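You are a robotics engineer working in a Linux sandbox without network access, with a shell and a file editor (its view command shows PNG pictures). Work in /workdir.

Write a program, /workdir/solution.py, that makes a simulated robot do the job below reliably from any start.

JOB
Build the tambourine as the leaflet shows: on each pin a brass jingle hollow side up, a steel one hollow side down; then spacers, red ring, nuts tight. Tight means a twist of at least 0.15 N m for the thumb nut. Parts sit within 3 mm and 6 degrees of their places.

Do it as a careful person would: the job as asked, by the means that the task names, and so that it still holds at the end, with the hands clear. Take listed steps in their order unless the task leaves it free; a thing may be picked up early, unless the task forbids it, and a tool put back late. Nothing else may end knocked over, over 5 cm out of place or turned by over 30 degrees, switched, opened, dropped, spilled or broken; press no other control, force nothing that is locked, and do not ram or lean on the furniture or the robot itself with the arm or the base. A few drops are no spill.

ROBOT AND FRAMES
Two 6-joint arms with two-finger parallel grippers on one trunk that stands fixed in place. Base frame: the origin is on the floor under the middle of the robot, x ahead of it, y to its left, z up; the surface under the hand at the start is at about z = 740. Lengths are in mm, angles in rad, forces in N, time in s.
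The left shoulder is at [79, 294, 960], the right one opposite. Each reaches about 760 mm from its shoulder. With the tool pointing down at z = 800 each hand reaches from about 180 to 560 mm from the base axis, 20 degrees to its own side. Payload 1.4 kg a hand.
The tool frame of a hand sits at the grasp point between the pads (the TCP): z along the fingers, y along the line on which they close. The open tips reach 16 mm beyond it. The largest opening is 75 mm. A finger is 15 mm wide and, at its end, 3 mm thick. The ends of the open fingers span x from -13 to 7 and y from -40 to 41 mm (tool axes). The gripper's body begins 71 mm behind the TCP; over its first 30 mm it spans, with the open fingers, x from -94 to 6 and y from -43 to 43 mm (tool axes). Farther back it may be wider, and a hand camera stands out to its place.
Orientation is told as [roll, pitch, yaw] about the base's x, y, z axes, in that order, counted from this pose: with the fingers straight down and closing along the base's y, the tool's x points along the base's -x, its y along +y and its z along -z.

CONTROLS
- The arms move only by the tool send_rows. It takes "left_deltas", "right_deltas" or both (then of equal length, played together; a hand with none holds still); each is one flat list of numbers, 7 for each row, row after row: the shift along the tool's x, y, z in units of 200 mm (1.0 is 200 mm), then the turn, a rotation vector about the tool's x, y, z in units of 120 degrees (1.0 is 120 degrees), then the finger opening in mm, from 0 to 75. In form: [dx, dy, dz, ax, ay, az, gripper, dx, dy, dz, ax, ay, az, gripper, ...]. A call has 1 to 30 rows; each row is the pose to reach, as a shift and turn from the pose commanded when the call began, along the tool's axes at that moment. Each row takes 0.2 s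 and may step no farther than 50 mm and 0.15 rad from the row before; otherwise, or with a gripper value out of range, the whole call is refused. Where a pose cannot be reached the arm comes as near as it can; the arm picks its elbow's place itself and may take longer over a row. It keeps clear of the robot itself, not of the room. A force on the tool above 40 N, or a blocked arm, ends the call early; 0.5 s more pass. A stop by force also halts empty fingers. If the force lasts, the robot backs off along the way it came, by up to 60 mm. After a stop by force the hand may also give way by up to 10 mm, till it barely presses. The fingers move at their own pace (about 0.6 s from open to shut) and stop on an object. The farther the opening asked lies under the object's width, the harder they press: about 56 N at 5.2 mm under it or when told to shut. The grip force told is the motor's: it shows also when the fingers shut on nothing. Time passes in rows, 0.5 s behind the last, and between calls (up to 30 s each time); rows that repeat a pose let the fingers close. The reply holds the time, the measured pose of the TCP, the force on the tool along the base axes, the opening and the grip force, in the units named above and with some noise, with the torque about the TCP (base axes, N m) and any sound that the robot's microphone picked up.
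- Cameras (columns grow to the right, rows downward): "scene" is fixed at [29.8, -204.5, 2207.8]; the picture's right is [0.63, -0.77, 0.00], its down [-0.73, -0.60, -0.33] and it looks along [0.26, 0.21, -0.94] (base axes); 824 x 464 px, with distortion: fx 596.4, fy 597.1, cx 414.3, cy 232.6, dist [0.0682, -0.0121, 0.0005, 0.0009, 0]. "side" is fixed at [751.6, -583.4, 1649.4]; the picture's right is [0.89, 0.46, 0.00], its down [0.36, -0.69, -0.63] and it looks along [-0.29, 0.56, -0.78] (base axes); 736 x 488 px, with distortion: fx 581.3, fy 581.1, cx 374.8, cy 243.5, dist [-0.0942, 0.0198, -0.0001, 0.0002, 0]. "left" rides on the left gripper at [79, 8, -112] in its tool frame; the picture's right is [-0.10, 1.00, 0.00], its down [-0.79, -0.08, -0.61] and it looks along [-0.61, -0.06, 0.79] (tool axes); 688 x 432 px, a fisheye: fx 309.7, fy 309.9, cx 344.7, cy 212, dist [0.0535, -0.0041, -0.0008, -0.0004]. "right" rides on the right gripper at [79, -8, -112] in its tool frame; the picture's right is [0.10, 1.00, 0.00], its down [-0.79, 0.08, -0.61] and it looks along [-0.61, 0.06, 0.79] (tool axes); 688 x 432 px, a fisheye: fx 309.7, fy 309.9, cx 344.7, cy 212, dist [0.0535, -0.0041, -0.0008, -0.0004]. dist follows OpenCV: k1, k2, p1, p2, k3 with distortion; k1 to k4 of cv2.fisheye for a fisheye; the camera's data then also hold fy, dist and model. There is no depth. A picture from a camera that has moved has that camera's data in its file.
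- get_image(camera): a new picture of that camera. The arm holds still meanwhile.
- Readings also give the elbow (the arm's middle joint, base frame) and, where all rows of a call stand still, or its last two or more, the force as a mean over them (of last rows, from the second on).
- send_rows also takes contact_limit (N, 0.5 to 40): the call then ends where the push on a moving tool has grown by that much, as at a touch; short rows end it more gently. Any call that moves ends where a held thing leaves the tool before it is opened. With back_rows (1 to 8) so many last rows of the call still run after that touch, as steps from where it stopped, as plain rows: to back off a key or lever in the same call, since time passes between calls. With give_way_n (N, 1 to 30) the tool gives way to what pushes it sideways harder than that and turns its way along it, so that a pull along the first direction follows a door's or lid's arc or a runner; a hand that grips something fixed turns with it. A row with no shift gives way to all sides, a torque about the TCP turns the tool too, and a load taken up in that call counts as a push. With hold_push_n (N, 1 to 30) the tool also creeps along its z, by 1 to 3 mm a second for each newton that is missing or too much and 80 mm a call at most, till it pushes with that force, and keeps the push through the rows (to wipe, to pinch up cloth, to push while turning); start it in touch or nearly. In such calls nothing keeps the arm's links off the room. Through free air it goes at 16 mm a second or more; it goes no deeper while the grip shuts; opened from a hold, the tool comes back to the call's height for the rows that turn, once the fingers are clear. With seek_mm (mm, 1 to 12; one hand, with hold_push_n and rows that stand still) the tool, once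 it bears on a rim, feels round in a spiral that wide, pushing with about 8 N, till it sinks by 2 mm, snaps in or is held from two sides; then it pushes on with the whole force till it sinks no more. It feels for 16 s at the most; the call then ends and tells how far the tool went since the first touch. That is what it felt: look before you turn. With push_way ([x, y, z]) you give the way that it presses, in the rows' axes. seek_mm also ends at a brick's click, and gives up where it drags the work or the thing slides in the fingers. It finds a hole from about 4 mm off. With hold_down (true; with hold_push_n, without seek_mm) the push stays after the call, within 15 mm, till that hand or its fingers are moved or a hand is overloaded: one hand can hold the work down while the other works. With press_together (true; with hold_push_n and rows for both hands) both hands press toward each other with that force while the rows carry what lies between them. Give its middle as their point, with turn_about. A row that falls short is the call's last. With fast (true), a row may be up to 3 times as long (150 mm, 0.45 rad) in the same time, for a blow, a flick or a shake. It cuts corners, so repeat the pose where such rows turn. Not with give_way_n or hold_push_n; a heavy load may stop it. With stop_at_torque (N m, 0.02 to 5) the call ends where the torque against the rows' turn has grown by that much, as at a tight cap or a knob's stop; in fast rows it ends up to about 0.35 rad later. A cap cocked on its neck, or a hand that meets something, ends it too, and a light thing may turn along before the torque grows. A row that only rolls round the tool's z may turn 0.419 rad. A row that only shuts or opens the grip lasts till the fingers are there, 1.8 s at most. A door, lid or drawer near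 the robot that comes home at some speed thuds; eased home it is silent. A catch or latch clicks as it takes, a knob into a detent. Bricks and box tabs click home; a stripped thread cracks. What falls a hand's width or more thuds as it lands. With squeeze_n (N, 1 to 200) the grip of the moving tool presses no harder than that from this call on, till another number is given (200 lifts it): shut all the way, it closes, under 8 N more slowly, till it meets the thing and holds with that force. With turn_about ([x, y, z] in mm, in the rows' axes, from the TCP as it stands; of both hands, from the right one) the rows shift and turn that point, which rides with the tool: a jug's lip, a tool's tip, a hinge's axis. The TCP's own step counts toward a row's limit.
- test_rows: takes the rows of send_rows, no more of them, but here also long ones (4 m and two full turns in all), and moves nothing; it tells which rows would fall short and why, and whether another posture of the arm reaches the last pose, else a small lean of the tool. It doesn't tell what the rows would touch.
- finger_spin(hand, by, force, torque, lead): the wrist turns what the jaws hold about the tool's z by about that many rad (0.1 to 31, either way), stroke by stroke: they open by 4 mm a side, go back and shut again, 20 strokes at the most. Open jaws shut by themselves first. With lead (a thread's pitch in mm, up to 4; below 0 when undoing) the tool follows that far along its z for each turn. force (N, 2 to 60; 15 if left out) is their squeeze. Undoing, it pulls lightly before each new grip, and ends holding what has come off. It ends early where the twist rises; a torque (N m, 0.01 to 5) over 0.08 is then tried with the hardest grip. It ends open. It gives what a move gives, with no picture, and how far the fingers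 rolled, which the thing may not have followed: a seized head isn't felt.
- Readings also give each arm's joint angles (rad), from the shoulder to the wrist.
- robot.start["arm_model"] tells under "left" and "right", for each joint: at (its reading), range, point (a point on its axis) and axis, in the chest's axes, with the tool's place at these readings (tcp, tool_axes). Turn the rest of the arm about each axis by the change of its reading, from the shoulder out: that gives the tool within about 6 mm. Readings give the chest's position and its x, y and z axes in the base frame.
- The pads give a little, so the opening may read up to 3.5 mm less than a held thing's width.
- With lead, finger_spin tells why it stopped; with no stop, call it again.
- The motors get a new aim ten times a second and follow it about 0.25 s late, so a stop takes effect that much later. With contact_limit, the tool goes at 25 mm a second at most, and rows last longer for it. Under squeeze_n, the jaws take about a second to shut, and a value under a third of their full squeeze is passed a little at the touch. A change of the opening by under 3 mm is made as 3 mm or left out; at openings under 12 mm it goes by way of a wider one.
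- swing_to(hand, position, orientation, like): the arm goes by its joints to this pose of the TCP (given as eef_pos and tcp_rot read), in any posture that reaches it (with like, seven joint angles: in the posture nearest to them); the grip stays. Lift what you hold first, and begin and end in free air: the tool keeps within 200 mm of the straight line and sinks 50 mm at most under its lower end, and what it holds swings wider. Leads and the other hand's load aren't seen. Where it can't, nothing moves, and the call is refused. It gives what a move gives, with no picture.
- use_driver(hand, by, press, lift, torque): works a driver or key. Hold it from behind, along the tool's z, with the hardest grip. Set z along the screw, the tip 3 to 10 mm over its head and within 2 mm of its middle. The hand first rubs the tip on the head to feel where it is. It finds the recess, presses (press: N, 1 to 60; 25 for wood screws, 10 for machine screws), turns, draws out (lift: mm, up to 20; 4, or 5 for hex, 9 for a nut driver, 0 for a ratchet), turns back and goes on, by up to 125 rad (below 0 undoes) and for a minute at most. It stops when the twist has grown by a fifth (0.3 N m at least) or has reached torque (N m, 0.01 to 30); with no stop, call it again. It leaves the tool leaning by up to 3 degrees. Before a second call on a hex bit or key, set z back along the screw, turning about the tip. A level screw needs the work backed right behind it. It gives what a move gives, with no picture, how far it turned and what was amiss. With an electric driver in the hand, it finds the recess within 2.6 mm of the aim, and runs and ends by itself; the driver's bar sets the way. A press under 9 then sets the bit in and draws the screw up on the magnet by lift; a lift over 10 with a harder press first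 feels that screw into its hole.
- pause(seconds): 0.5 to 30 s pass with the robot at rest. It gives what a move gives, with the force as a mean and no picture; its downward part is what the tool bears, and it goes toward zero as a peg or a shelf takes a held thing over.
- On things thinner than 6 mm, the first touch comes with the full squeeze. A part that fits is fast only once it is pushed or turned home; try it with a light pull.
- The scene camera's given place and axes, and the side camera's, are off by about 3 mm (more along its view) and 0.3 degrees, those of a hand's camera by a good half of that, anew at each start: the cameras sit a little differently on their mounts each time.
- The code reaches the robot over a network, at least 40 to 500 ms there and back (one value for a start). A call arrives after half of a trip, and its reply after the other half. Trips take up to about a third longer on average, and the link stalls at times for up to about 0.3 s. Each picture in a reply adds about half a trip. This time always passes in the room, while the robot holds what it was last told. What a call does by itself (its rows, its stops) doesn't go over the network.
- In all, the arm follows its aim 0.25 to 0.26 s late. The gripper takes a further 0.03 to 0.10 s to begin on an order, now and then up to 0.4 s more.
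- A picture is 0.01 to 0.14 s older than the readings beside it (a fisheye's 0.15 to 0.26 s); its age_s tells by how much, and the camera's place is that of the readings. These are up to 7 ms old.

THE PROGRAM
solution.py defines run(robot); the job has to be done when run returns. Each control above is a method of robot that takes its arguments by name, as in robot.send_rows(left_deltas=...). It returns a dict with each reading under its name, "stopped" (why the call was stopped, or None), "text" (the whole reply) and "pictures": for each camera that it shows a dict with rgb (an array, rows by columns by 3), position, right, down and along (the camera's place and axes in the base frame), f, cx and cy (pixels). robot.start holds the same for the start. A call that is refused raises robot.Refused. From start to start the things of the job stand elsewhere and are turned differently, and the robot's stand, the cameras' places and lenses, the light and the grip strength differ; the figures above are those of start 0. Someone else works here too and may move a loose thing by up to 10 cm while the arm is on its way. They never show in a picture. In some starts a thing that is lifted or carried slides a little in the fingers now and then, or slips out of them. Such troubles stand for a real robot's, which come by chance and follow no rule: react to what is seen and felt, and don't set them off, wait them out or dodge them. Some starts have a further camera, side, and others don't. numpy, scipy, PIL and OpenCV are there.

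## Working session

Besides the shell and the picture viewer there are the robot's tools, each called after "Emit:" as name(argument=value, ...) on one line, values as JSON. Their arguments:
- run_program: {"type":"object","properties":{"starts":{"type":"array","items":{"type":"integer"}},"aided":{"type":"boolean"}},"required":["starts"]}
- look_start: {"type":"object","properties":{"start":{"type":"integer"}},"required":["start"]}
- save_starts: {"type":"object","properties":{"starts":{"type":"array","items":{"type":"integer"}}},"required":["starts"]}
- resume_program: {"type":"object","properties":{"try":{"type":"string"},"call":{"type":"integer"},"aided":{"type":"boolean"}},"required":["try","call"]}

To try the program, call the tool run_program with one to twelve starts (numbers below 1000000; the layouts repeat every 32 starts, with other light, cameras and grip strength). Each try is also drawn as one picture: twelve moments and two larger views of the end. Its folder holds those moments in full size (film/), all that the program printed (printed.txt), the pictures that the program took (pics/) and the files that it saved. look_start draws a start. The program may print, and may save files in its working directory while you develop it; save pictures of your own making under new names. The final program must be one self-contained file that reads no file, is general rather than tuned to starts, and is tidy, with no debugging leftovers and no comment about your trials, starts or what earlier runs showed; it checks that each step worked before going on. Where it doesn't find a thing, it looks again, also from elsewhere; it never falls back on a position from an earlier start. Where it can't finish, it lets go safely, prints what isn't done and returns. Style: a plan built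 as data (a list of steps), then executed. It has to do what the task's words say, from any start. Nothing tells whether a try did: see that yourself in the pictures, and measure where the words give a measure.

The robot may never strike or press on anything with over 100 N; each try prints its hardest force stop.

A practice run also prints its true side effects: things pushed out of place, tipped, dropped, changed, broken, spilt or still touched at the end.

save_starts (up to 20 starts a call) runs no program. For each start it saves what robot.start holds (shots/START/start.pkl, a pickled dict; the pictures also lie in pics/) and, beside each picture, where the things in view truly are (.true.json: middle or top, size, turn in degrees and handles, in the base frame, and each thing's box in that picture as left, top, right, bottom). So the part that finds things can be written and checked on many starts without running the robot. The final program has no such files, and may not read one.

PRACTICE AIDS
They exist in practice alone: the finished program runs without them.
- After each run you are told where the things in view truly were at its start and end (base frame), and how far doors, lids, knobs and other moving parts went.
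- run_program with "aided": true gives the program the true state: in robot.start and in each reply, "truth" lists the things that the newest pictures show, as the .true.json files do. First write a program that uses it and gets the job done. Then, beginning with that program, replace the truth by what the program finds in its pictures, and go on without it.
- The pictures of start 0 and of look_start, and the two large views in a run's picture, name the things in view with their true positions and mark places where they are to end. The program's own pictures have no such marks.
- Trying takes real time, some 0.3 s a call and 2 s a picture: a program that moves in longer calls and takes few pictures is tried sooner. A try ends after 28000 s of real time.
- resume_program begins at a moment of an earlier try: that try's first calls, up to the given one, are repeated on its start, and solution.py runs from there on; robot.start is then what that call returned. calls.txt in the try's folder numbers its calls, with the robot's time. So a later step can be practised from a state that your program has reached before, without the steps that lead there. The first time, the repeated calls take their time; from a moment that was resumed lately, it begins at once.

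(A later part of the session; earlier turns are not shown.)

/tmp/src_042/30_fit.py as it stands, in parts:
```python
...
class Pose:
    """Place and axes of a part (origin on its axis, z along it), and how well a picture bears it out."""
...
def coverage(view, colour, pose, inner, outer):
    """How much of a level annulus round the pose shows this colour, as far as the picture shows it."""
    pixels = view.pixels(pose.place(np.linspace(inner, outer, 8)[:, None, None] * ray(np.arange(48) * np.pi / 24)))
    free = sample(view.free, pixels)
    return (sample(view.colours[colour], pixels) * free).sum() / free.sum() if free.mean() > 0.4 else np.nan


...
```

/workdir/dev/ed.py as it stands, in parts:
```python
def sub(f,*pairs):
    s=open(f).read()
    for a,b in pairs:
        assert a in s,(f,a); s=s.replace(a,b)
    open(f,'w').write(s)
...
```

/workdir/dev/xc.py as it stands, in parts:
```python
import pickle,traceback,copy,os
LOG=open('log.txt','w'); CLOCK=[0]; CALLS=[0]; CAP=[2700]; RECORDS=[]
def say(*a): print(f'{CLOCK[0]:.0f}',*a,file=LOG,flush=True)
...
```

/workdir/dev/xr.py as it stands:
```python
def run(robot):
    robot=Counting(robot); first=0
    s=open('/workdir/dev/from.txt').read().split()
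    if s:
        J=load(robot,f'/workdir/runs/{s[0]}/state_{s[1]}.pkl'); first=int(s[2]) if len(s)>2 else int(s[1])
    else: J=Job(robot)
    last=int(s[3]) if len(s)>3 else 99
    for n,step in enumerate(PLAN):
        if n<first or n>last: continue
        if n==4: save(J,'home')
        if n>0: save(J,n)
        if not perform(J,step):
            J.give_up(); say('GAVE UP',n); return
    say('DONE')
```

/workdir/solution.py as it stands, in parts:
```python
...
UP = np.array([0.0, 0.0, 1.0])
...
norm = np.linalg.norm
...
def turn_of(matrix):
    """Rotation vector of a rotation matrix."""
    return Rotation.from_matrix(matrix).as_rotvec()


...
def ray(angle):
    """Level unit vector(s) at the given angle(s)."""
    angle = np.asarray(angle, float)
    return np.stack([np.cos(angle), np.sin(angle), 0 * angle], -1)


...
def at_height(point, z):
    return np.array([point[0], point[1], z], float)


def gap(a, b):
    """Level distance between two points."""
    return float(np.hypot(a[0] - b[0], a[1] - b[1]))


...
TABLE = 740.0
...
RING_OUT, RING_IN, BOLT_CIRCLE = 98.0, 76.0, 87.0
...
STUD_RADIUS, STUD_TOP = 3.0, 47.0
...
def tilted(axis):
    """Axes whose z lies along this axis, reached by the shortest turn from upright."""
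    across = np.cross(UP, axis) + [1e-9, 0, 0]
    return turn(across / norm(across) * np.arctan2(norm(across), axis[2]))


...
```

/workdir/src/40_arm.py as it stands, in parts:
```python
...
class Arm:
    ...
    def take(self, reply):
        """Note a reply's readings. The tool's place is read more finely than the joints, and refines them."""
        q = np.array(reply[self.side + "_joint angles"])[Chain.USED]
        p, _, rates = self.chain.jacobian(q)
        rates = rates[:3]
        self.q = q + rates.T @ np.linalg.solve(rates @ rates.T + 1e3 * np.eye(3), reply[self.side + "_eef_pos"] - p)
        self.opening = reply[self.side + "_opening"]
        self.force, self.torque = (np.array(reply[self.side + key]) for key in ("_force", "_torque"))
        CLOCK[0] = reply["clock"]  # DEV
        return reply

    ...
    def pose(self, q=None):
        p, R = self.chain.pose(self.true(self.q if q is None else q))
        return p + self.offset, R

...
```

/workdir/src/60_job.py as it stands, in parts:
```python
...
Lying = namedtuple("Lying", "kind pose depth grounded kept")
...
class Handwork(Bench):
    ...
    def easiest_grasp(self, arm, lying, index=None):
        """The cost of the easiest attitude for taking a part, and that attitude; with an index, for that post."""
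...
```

```bash
cd /workdir; cat src/20_view.py src/30_fit.py
```

```text
# ---------------------------------------------------------------------------------------- pictures

def sample(image, pixels):
    """Interpolated image values at an array (rows, columns, 2) of pixel positions."""
    pixels = pixels.astype(np.float32)
    return cv2.remap(image, pixels[..., 0], pixels[..., 1], cv2.INTER_LINEAR)


class View:
    """A picture with its camera's lens and place."""

    def __init__(self, picture):
        self.image = picture["rgb"].astype(np.float32)
        self.focal = np.array([picture["f"], picture["fy"]])
        self.middle = np.array([picture["cx"], picture["cy"]])
        self.dist = np.array(picture["dist"])
        self.fisheye = picture["model"] == "fisheye"
        self.p = np.array(picture["position"], float)
        self.R = Rotation.from_matrix(np.array([picture[k] for k in ("right", "down", "along")]).T).as_matrix()
        self.free = np.zeros(self.image.shape[:2], np.float32)
        self.free[3:-3, 3:-3] = 1
        if self.fisheye:
            rows, columns = np.indices(self.free.shape)
            self.free[np.hypot(columns - self.middle[0], rows - self.middle[1]) > 335] = 0
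        smooth = np.log(cv2.GaussianBlur(self.image, (0, 0), 0.8) + 6)
        green = smooth[..., 1] - smooth[..., 0]
        greens = green[(green > 0.17) & (self.free > 0)]
        self.matness = green / (np.median(greens) if greens.size > 500 else 0.35)

    def colours(self):
        return colours(self)

    def slopes(self):
        colour = np.log(cv2.GaussianBlur(self.image, (0, 0), 0.8) + 30)
        return [cv2.Sobel(colour, -1, *order) / 8 for order in ((1, 0), (0, 1))]

    def pixels(self, points):
        """Where points of the base frame lie in the picture."""
        X, k = (points - self.p) @ self.R, self.dist
        if self.fisheye:
            r = np.hypot(X[..., 0], X[..., 1]) + 1e-9
            t = np.minimum(np.arctan2(r, X[..., 2]), 1.8)
            scale = t * np.polyval([*k[3::-1], 1], t * t) / r
            return X[..., :2] * scale[..., None] * self.focal + self.middle
        x, y = X[..., 0] / X[..., 2], X[..., 1] / X[..., 2]
        r2 = np.minimum(x * x + y * y, 1.5)
        scale = np.polyval([k[4], k[1], k[0], 1], r2)
        return np.stack([x * scale + 2 * k[2] * x * y + k[3] * (r2 + 2 * x * x),
                         y * scale + 2 * k[3] * x * y + k[2] * (r2 + 2 * y * y)], -1) * self.focal + self.middle

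    def told_in(self, frame):
        """The same picture with its camera's place told in another frame (position, axes)."""
        view = copy.copy(self)
        view.p, view.R = frame[1].T @ (self.p - frame[0]), frame[1].T @ self.R
        return view

    def cover(self, mask, corners, margin):
        """Blank out in the mask what a convex body with these corners hides."""
        pairs = (corners[:, None] + corners[None]) / 2
        hull = cv2.convexHull(np.round(self.pixels(pairs.reshape(-1, 3))).astype(np.int32))
        cv2.fillConvexPoly(mask, hull, 0)
        cv2.polylines(mask, [hull], True, 0, 2 * margin + 1)


def gripper_bodies(opening):
    """Corners (tool frame) of the convex parts of the gripper: two fingers and the rail."""
    half = opening / 2
    finger = np.array([[x, half + y, z] for x, y, z in (
        (7, 0, 17), (7, 3, 17), (-5, 0, 17), (-5, 3, 17), (8, 0, -62), (8, 25, -62), (8, 22, -48),
        (-72, 0, -62), (-72, 25, -62))], float)
    wide = max(half + 25, 45)
    rail = np.array([[x, y, z] for x in (-94, 8) for y in (-wide, wide) for z in (-65, -100)], float)
    return [finger, finger * [1, -1, 1], rail]


def plan_view(view, layer, centre, z, half, step):
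    """A layer of the picture drawn onto the level plane z: values, their visibility, and the points."""
    grid = np.arange(-half, half + 1e-6, step)
    points = np.stack(np.broadcast_arrays(centre[0] + grid[:, None], centre[1] + grid[None], z), -1)
    pixels = view.pixels(points)
    return sample(layer, pixels), sample(view.free, pixels), points


def radii(half, step):
    grid = np.arange(-half, half + 1e-6, step)
    return np.hypot(grid[:, None], grid[None])


# ------------------------------------------------------------------------ fitting outlines to edges

class Pose:
    """Place and axes of a part (origin on its axis, z along it), and how well a picture bears it out."""

    def __init__(self, t, R=np.eye(3), share=0.0, count=0, weight=None):
        self.t, self.R = np.array(t, float), R
        self.share, self.count, self.weight = share, count, weight

    def place(self, points):
        return points @ self.R.T + self.t

    def post(self, index, z):
        """Point at height z on one of the nine posts or holes of a ring."""
        return self.place(BOLT_CIRCLE * ray(index * POST_STEP) + z * UP)

    @property
    def yaw(self):
        return bearing(self.R[:, 0])


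def wall_outline(eye, radius, low, high, bevel, facing=1, count=120):
    """Outline of a round wall with rounded edges, seen from the eye: points, tangents, outward directions, weights.

    Where the wall itself is in view its foot bounds it. A wall that mirrors the mat shows no foot
    (low is None): there the top edge serves, for the rough fit alone.
    """
    out = ray(np.arange(count) * 2 * np.pi / count)
    along = np.cross(UP, out)
    outward = facing * np.cross(along, eye - radius * out - high * UP)
    outward /= norm(outward, axis=1)[:, None]
    top = outward[:, 2] > 0
    heights = np.where(top, high - bevel, high - bevel if low is None else low + bevel)
    points = (radius - facing * bevel) * out + heights[:, None] * UP + bevel * outward
    return points, along, outward, np.where(top, 1.0, 0.0 if low is None else 0.3)


def join(*outlines):
    return tuple(np.concatenate(column) for column in zip(*outlines))


def ring_outline(low=None, top=BLACK_HEIGHT, bevel=BLACK_BEVEL, hidden=()):
    """Outline of a ring, less what lies behind the level discs (middle, radius) in `hidden`."""
    def outline(eye):
        edges = join(wall_outline(eye, RING_OUT, low, top, bevel, 1, 240),
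                     wall_outline(eye, RING_IN, low, top, bevel, -1, 190))
        points, shown = edges[0], np.ones(len(edges[0]), bool)
        for middle, radius in hidden:
            passing = points + (eye - points) * ((middle[2] - points[:, 2]) / (eye[2] - points[:, 2]))[:, None]
            shown &= norm(passing - middle, axis=1) > radius
        return tuple(column[shown] for column in edges)

    return outline


RED_OUTLINE = ring_outline(0.0, RED_HEIGHT, RED_BEVEL)


def black_edge(inside, outside, inside_matness, outside_matness):
    return (outside_matness > 0.55) & (inside_matness < 0.7 * outside_matness) & (inside_matness > -0.6)


def red_edge(inside, outside, inside_matness, outside_matness):
    return (inside_matness < -1.2) & (outside_matness > 0.4 * inside_matness)


def find_edges(view, points, along, outward, reach, test):
    """Search across the outline, reach pixels each way, for the edge that passes the colour test."""
    start = view.pixels(points)
    tangent = view.pixels(points + 0.5 * along) - start
    tangent /= norm(tangent, axis=1)[:, None] + 1e-9
    normal = tangent[:, ::-1] * [1, -1]
    normal *= np.sign((normal * (view.pixels(points + 0.5 * outward) - start)).sum(1))[:, None]
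    offsets = np.arange(-reach - 3, reach + 3.01, 0.5)
    line = start[:, None] + normal[:, None] * offsets[:, None]
    colour = sum(sample(view.image, line + k * tangent[:, None]) for k in (-1, 0, 1)) / 3
    matness, free = sample(view.matness, line), sample(view.free, line) > 0.99
    x = np.arange(-5, 6) / 2
    slope = (x * np.exp(-x * x / 1.5)).astype(np.float32)
    change = cv2.filter2D(colour, -1, slope[None] / slope[slope > 0].sum())
    if test is steel_edge:  # steel mirrors light and dark, so only the change of hue tells its edge
        change = 2 * (change - change.mean(2, keepdims=True))
    strength = norm(change, axis=2)
    inside, outside = np.s_[:, 1:-11], np.s_[:, 11:-1]
    middle, before, after = strength[:, 6:-6], strength[:, 5:-7], strength[:, 7:-5]
    seen = free[inside] & free[outside]
    good = seen & (middle >= before) & (middle >= after) & (middle > 8) & test(
        colour[inside], colour[outside], matness[inside], matness[outside])
    score = good * middle / (1 + (offsets[6:-6] / (reach + 1)) ** 2)
    best = np.arange(len(start)), score.argmax(1)
    shift = offsets[6:-6][best[1]] + 0.25 * (before[best] - after[best]) / np.minimum(
        before[best] - 2 * middle[best] + after[best], -1e-6)
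    return start + normal * shift[:, None], normal, good[best], seen[:, seen.shape[1] // 2]


def adjust(view, points, pixels, normals, weights, pose, prior, spread, scale):
    """Move the pose so that its points lie on the measured edges, held to the prior by its spread."""
    R, t = pose.R, pose.t
    for _ in range(5):
        arms = points @ R.T
        here = view.pixels(arms + t)
        misses = ((here - pixels) * normals).sum(1)
        rates = np.stack([((view.pixels(arms + t + 0.1 * e) - here) * normals).sum(1) / 0.1
                          for e in np.eye(3)], 1)
        rates = np.hstack([np.cross(arms, rates), rates])
        w = weights / (1 + (misses / scale) ** 2) / (2 * scale) ** 2
        weight = rates.T @ (rates * w[:, None])
        away = np.r_[turn_of(R @ prior.R.T), t - prior.t]
        step = -np.linalg.solve(weight + np.diag(spread ** -2.0), rates.T @ (w * misses) + away / spread ** 2)
        R, t = turn(step[:3]) @ R, t + step[3:]
    return Pose(t, R, weight=weight), misses


def fit(view, outline, test, prior, spread, reaches, start=None, extra=None, fixed=()):
    """Fit a part's outline to the picture with narrowing searches. spread: three in rad, three in mm."""
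    pose, spread = start or prior, np.array(spread, float)
    for reach in reaches:
        points, along, outward, weights = outline((view.p - pose.t) @ pose.R)
        pixels, normals, found, seen = find_edges(
            view, pose.place(points), along @ pose.R.T, outward @ pose.R.T, reach, test)
        if found.sum() + 3 * len(fixed) < 6:
            return Pose(prior.t, prior.R)
        marks = points[found], pixels[found], normals[found], np.maximum(weights[found], 0.3 * (reach > 5))
        marks = join(marks, *fixed, *(extra(view, pose) if extra and reach < 3 else ()))
        pose, misses = adjust(view, *marks, pose, prior, spread, max(0.35, reach / 5))
    close = np.abs(misses[:found.sum()]) < 1.0
    pose.count = int((close & (weights[found] > 0)).sum())
    pose.share = (weights[found] * close).sum() / max(weights[seen | found].sum(), 1)
    return pose


def post_profile(view, pose, index, reach, bare=14.0):
    """How well a post of the pin ring shows at sideways offsets (mm) from its expected place."""
    radius, heights = (STUD_RADIUS, np.linspace(37, 45, 9)) if index in STUDS else (
        PIN_RADIUS, np.arange(bare, 31.1))
    axis = np.array([pose.post(index, z) for z in heights])
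    side = np.cross(pose.R[:, 2], axis[0] - view.p)
    side /= norm(side)
    offsets = np.arange(-reach - 5, reach + 5.01, 0.125)
    line = view.pixels(axis[:, None] + side * offsets[:, None])
    rows = sample(view.free, line).min(1) > 0.99
    if rows.sum() < 7 or norm(line[0, 0] - line[-1, 0]) < 0.3 * np.ptp(heights):
        return None
    x = np.arange(-8, 9) / 8
    slope = (x * np.exp(-x * x / 0.18)).astype(np.float32)
    edges = np.sqrt(norm(cv2.filter2D(sample(view.image, line[rows]), -1, slope[None]), axis=2)).mean(0)
    n = round(8 * radius)
    score = np.roll(edges, n) + np.roll(edges, -n) - 0.7 * (np.roll(edges, n + 8) + np.roll(edges, -n - 8))
    return offsets[40:-40], score[40:-40], heights[rows].mean(), side


def post_marks(view, pose, posts=range(9), bare=14.0):
    """The posts' sideways places in the picture, as marks for the fit."""
    marks = []
    for index in posts:
        profile = post_profile(view, pose, index, 1.8, bare)
        if profile and 0 < profile[1].argmax() < len(profile[0]) - 1 and profile[1].max() > 4:
            offsets, score, z, side = profile
            point = pose.post(index, z) + side * offsets[score.argmax()]
            pixel = view.pixels(point)
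            upward = view.pixels(point + pose.R[:, 2]) - pixel
            marks.append(([BOLT_CIRCLE * ray(index * POST_STEP) + z * UP], [pixel],
                          [upward[::-1] * [1, -1] / norm(upward)], [4.0]))
    return marks


def turn_to_posts(view, pose, posts=range(9), bare=14.0):
    """The pose turned about its axis till its posts lie on those in the picture, and how well they show."""
    best, fine = (0.0, 0.0), np.radians(np.arange(-5, 5.01, 0.2))
    for coarse in np.radians(np.arange(-60, 60, 10)):
        trial, total = Pose(pose.t, pose.R @ turn(coarse * UP)), 0 * fine
        for index in posts:
            profile = post_profile(view, trial, index, 8, bare)
            if profile:
                offsets, score, _, side = profile
                shifts = BOLT_CIRCLE * fine * (trial.R @ ray(index * POST_STEP + np.pi / 2) @ side)
                total += np.interp(shifts, offsets, score) * (1.5 if index in STUDS else 1)
        best = max(best, (total.max(), coarse + fine[total.argmax()]))
    return Pose(pose.t, pose.R @ turn(best[1] * UP)), best[0]


def hole_patch(view, pose, index, top):
    """How dark the red ring's face is round one of its holes, and the points of that patch."""
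    grid = np.arange(-6.5, 6.6, 0.5)
    local = np.stack(np.broadcast_arrays(grid[:, None], grid[None], 0), -1)
    points = pose.post(index, top) + local @ pose.R.T
    pixels, r = view.pixels(points), norm(local, axis=2)
    if sample(view.free, pixels).min() < 0.99:
        return None
    colour = sample(view.image, pixels)
    red = colour[..., 0] - colour[..., 1]
    face = np.median(red[r > 5.5])
    return (np.clip(1 - red / face, 0, 1) * (r < 6.5), points) if face > 15 else None


def hole_marks(view, pose, holes=range(9), top=RED_HEIGHT):
    """The middles of the red ring's holes in the picture, as marks for the fit."""
    marks = []
    for index in holes:
        patch = hole_patch(view, pose, index, top)
        weights = np.clip(patch[0] - 0.35, 0, 0.3) if patch else np.zeros(1)
        if weights.sum() > 8:
            pixel = view.pixels((patch[1] * weights[..., None]).sum((0, 1)) / weights.sum())
            marks.append(([BOLT_CIRCLE * ray(index * POST_STEP) + top * UP] * 2, [pixel] * 2, np.eye(2), [4.0] * 2))
    return marks


def turn_to_holes(view, pose, top=RED_HEIGHT, holes=range(9)):
    """The red ring's pose turned, by half a step at most, till its holes lie on those in the picture."""
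    angles = np.arange(720) * np.pi / 360
    pixels = view.pixels(pose.place(np.array([r * ray(angles) + top * UP for r in (85.5, 86.2, 87, 87.8, 88.5)])))
    colour = sample(view.image, pixels).mean(0)
    red = colour[:, 0] - colour[:, 1]
    face = np.minimum(np.roll(red, 8), np.roll(red, -8))
    dark = (1 - red / np.maximum(face, 10)).clip(0, 1) * (face > 15)
    dark *= np.min([np.roll(sample(view.free, pixels).min(0), shift) for shift in (-8, 0, 8)], axis=0) > 0.99
    folded = np.roll(dark, 40).reshape(9, 80)[list(holes)].sum(0)
    phase = (np.convolve(folded, [1, 2, 3, 2, 1], "same").argmax() - 40) * np.pi / 360
    return Pose(pose.t, pose.R @ turn(phase * UP))


def turn_to_wide_holes(view, pose):
    """The red ring's pose turned till its wide holes lie on those in the picture, and how surely they do."""
    pose = turn_to_holes(view, pose)
    patches = {index: hole_patch(view, pose, index, RED_HEIGHT) for index in range(9)}
    areas = {index: (patch[0] > 0.5).sum() / 4 for index, patch in patches.items() if patch}
    excess = np.zeros(3)
    for index, area in areas.items():
        excess[index % 3] += area - np.mean([areas[k % 9] for k in (index - 1, index + 1) if k % 9 in areas] or [area])
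    say("holes", np.round(list(areas.values())), list(areas), excess)  # DEV
    return Pose(pose.t, pose.R @ turn(excess.argmax() * POST_STEP * UP)), (excess.max() - np.median(excess)) / 20


def coverage(view, colour, pose, inner, outer):
    """How much of a level annulus round the pose shows this colour, as far as the picture shows it."""
    pixels = view.pixels(pose.place(np.linspace(inner, outer, 8)[:, None, None] * ray(np.arange(48) * np.pi / 24)))
    free = sample(view.free, pixels)
    return (sample(view.colours[colour], pixels) * free).sum() / free.sum() if free.mean() > 0.4 else np.nan


def turn_to_nuts(view, pose, studs, yaw):
    """The pose turned, from about this yaw, till the nuts on these studs lie on those in the picture; how surely."""
    turns = np.radians(np.arange(-180, 180))
    pose = Pose(pose.t, pose.R @ turn((yaw - pose.yaw) * UP))
    dark = np.nan_to_num([coverage(view, "dark", Pose(pose.place(BOLT_CIRCLE * ray(angle) + (STUD_TOP + 3) * UP)), 2, 13)
                          for angle in turns])
    score = sum(np.roll(dark, -40 * index) for index in studs)
    best = (score - 0.1 * np.abs(turns)).argmax()
    return Pose(pose.t, pose.R @ turn(turns[best] * UP)), 3 * (score[best] - np.percentile(score, 75))


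def bead_outline(eye):
    """Where a steel jingle's rounded rim stops showing as steel: on the near side it mirrors the ground."""
    out = ray(np.arange(120) * np.pi / 60)
    points, along = (PARTS["steel jingle"].radius - 1) * out, np.cross(UP, out)
    sight = (eye - points) / norm(eye - points, axis=1)[:, None]
    outward = np.cross(along, sight)
    outward /= norm(outward, axis=1)[:, None]
    return points + outward * (0.8 - 0.45 * (out * sight).sum(1))[:, None], along, outward, np.ones(len(out))


def part_outline(kind):
    """Outline of a small round part: the edges of its wall, and the wall's flanks where it is tall."""
    radius, half = PARTS[kind][:2]
    radius, half, bevel = (radius, half, 0.0) if "jingle" in kind else (radius - 0.1, half - 0.1, 1.1)

    def from_above(eye):
        if kind == "steel jingle":
            return bead_outline(eye)
        points, along, outward, _ = wall_outline(eye, radius, -half, half, bevel, 1, int(40 + 3.5 * radius))
        edges = points, along, outward, np.ones(len(points))
        if "jingle" in kind or norm(eye[:2]) < 3 * radius:
            return edges
        out = np.repeat(ray(bearing(eye) + np.arccos(radius / norm(eye[:2])) * np.array([1, -1])), 6, axis=0)
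        heights = np.tile(np.linspace(-0.7, 0.7, 6), 2)[:, None] * half
        return join(edges, (radius * out + heights * UP, 0 * out + UP, out, np.ones(12)))

    def outline(eye):
        mirror = np.array([1, 1, np.copysign(1, eye[2])])
        *lines, weights = from_above(eye * mirror)
        return *(line * mirror for line in lines), weights

    return outline


def eye_marks(view, pose, height, radius, reach=2.0):
    """The middle of a small part's hole in the picture, as a mark for the fit."""
    step, size = 0.25, np.ceil(radius + 1.4)
    grid = np.arange(-reach - size, reach + size + 1e-6, step)
    points = pose.place(np.stack(np.broadcast_arrays(grid[:, None], grid[None], height), -1))
    pixels = view.pixels(points)
    colour, r = np.log(sample(view.image, pixels) + 20), radii(size, step)
    inner, outer = (r < radius - 0.3), (r > radius + 0.3) & (r < size)
    kernel = (inner / inner.sum() - outer / outer.sum()).astype(np.float32)
    n = round(size / step)
    score = norm(cv2.filter2D(colour, -1, kernel), axis=2)[n:-n, n:-n]
    weights = np.clip(score - 0.8 * score.max(), 0, None)
    if score.max() < 0.15 or weights[1:-1, 1:-1].sum() < 0.97 * weights.sum():
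        return []
    pixel = view.pixels((points[n:-n, n:-n] * weights[..., None]).sum((0, 1)) / weights.sum())
    return [([height * UP] * 2, [pixel] * 2, np.eye(2), [10.0] * 2)]


def yellowness(colour):
    return np.log((colour[..., 1] + 6) / (colour[..., 2] + 6))


def brass_edge(inside, outside, inside_matness, outside_matness):
    return (yellowness(inside) > 0.3) & (yellowness(inside) > yellowness(outside) + 0.12) & (inside_matness < 0.5)


def steel_edge(inside, outside, inside_matness, outside_matness):
    plain = (yellowness(inside) < 0.45) & (inside_matness > -0.6) & (inside_matness < 0.8)
    return plain & (np.ptp(outside, axis=-1) > np.ptp(inside, axis=-1) + 6)


def spacer_edge(inside, outside, inside_matness, outside_matness):
    return ((inside[..., 0] > 1.1 * outside[..., 0]) | (outside_matness < 0.3)
            | (outside_matness > inside_matness + 0.25)) & (np.abs(inside_matness) < 1.0)


def nut_edge(inside, outside, inside_matness, outside_matness):
    return inside.max(-1) < 0.65 * outside.max(-1)


EDGES = {"brass jingle": brass_edge, "steel jingle": steel_edge, "spacer": spacer_edge, "nut": nut_edge}


def see_part(view, kind, prior, spread, reaches):
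    return fit(view, part_outline(kind), EDGES[kind], prior, spread, reaches)
```

```bash
cd /workdir; cat > final.sh <<'E'
#!/bin/sh
cd /workdir; cat src/*.py | grep -v '# DEV$' > solution.py; python -m py_compile solution.py
E
chmod +x final.sh; ./final.sh; wc solution.py; grep -n "say(\|record(\|truth\|CALLS\|CLOCK\|DEV" solution.py; awk 'length>120{print FILENAME":"FNR": "$0}' solution.py
```

```text
  2527  16670 130126 solution.py
solution.py:574:     dark = np.nan_to_num([coverage(view, "dark", Pose(pose.place(BOLT_CIRCLE * ray(angle) + (STUD_TOP + 3) * UP)), 2, 13)
solution.py:904:             parts = int(max(norm(p1 - p0) / 46, norm(turn_of(R0.T @ R1)) / 0.143) / (2.8 if "fast" in options else 1)) + 1
solution.py:1287:         """Upright cylinders (x, y, radius, top) for what rises above the floor near a place, but the thing at `skip`."""
solution.py:1870:             return Lying(kind, Pose(at_height(pose.t, TABLE + depth), tilted(np.sign(pose.R[2, 2]) * UP)), depth, True, False)
solution.py:1880:         for place, _ in sorted(places, key=lambda one: gap(one[0], self.lost_at) / 600 - one[1])[:3] + [(self.lost_at, 0)]:
solution.py:1997:         """Pick up a part for a post, a fallen one first. One that lies wrongly or awkwardly is put down better first."""
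solution.py:2007:             arm = min(self.arms, key=lambda arm: (self.easiest_grasp(arm, parts[0])[0], gap(arm.shoulder, parts[0].pose.t)))
```

```bash
cd /workdir; cat > /tmp/e6.py <<'E'
import sys; sys.path.insert(0,'dev')
from ed import *
sub('src/30_fit.py',
("""    dark = np.nan_to_num([coverage(view, "dark", Pose(pose.place(BOLT_CIRCLE * ray(angle) + (STUD_TOP + 3) * UP)), 2, 13)
                          for angle in turns])
""","""    places = pose.place(BOLT_CIRCLE * ray(turns) + (STUD_TOP + 3) * UP)
    dark = np.nan_to_num([coverage(view, "dark", Pose(place), 2, 13) for place in places])
"""))
sub('src/40_arm.py',
("""            parts = int(max(norm(p1 - p0) / 46, norm(turn_of(R0.T @ R1)) / 0.143) / (2.8 if "fast" in options else 1)) + 1
""","""            length = max(norm(p1 - p0) / 46, norm(turn_of(R0.T @ R1)) / 0.143)
            parts = int(length / (2.8 if "fast" in options else 1)) + 1
"""))
sub('src/50_bench.py',
("for what rises above the floor near a place, but the thing at `skip`.","for what rises above the floor near a place, but not at `skip`."))
sub('src/60_job.py',
("""            return Lying(kind, Pose(at_height(pose.t, TABLE + depth), tilted(np.sign(pose.R[2, 2]) * UP)), depth, True, False)
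""","""            flat = Pose(at_height(pose.t, TABLE + depth), tilted(np.sign(pose.R[2, 2]) * UP))
            return Lying(kind, flat, depth, True, False)
"""),
("""        for place, _ in sorted(places, key=lambda one: gap(one[0], self.lost_at) / 600 - one[1])[:3] + [(self.lost_at, 0)]:
""","""        places.sort(key=lambda one: gap(one[0], self.lost_at) / 600 - one[1])
        for place in [place for place, _ in places[:3]] + [self.lost_at]:
"""),
("Pick up a part for a post, a fallen one first. One that lies wrongly or awkwardly is put down better first.","Pick up a part for a post, a fallen one first. One that lies wrongly or awkwardly is laid better first."),
("""            arm = min(self.arms, key=lambda arm: (self.easiest_grasp(arm, parts[0])[0], gap(arm.shoulder, parts[0].pose.t)))
""","""            arm = min(self.arms, key=lambda arm: (self.easiest_grasp(arm, parts[0])[0],
                                                  gap(arm.shoulder, parts[0].pose.t)))
"""))
E
python /tmp/e6.py; ./final.sh; awk 'length>120{print FILENAME":"FNR": "$0}' solution.py; cat > /tmp/names.py <<'E'
import ast,builtins,sys,symtable
src=open('/workdir/solution.py').read()
t=symtable.symtable(src,'s','exec'); top={s.get_name() for s in t.get_symbols() if s.is_assigned() or s.is_imported() or s.is_namespace()}
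used=set()
def walk(x):
    for s in x.get_symbols():
        if s.is_global() and s.is_referenced():
            used.add(s.get_name())
            if s.get_name() not in top and not hasattr(builtins,s.get_name()): print('undefined',x.get_name(),s.get_name())
        if x.get_type()=='function' and s.is_local() and not s.is_referenced() and not s.is_parameter() and s.get_name()!='_' and not any(s.get_name() in [c.get_name() for c in k.get_symbols()] for k in x.get_children()): print('unused local',x.get_name(),s.get_name())
    for c in x.get_children(): walk(c)
walk(t); print('unused top',top-used)
tree=ast.parse(src); attrs={n.attr for n in ast.walk(tree) if isinstance(n,ast.Attribute) and isinstance(n.ctx,ast.Load)}
for c in tree.body:
    if isinstance(c,ast.ClassDef):
        for f in c.body:
            if isinstance(f,ast.FunctionDef) and f.name not in attrs and not f.name.startswith('__'): print('unused method',f.name)
print('unread attrs',{n.attr for n in ast.walk(tree) if isinstance(n,ast.Attribute) and isinstance(n.ctx,ast.Store)}-attrs)
E
python /tmp/names.py; : > dev/from.txt; sed -i 's/CAP=\[2700\]/CAP=[3000]/' dev/xc.py; ./build.sh dev/xc.py dev/xr.py; rm -rf /tmp/src_046; cp -r src /tmp/src_046
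```

```text
unused local slopes colour
unused local gripper_bodies wide
unused local turn_to_holes angles
unused local small_holes patch
unused local jingle_round radius
unused local jingle_round z
unused local approach signs
unused local calibrate slack
unused local forget apart
unused local obstacles part
unused local ring_below angle
unused local press_on facing
unused top {'run'}
unread attrs {'force'}
```

```bash
cd /workdir; python - <<'E'
import sys; sys.path.insert(0,'dev')
from ed import *
sub('src/40_arm.py',("""        self.opening = reply[self.side + "_opening"]
        self.force, self.torque = (np.array(reply[self.side + key]) for key in ("_force", "_torque"))
""","""        self.opening, self.torque = reply[self.side + "_opening"], np.array(reply[self.side + "_torque"])
        self.force = np.array(reply[self.side + "_force"])  # DEV
"""))
E
./build.sh dev/xc.py dev/xr.py; cp -r src/* /tmp/src_046/
```

```text
(no output)
```

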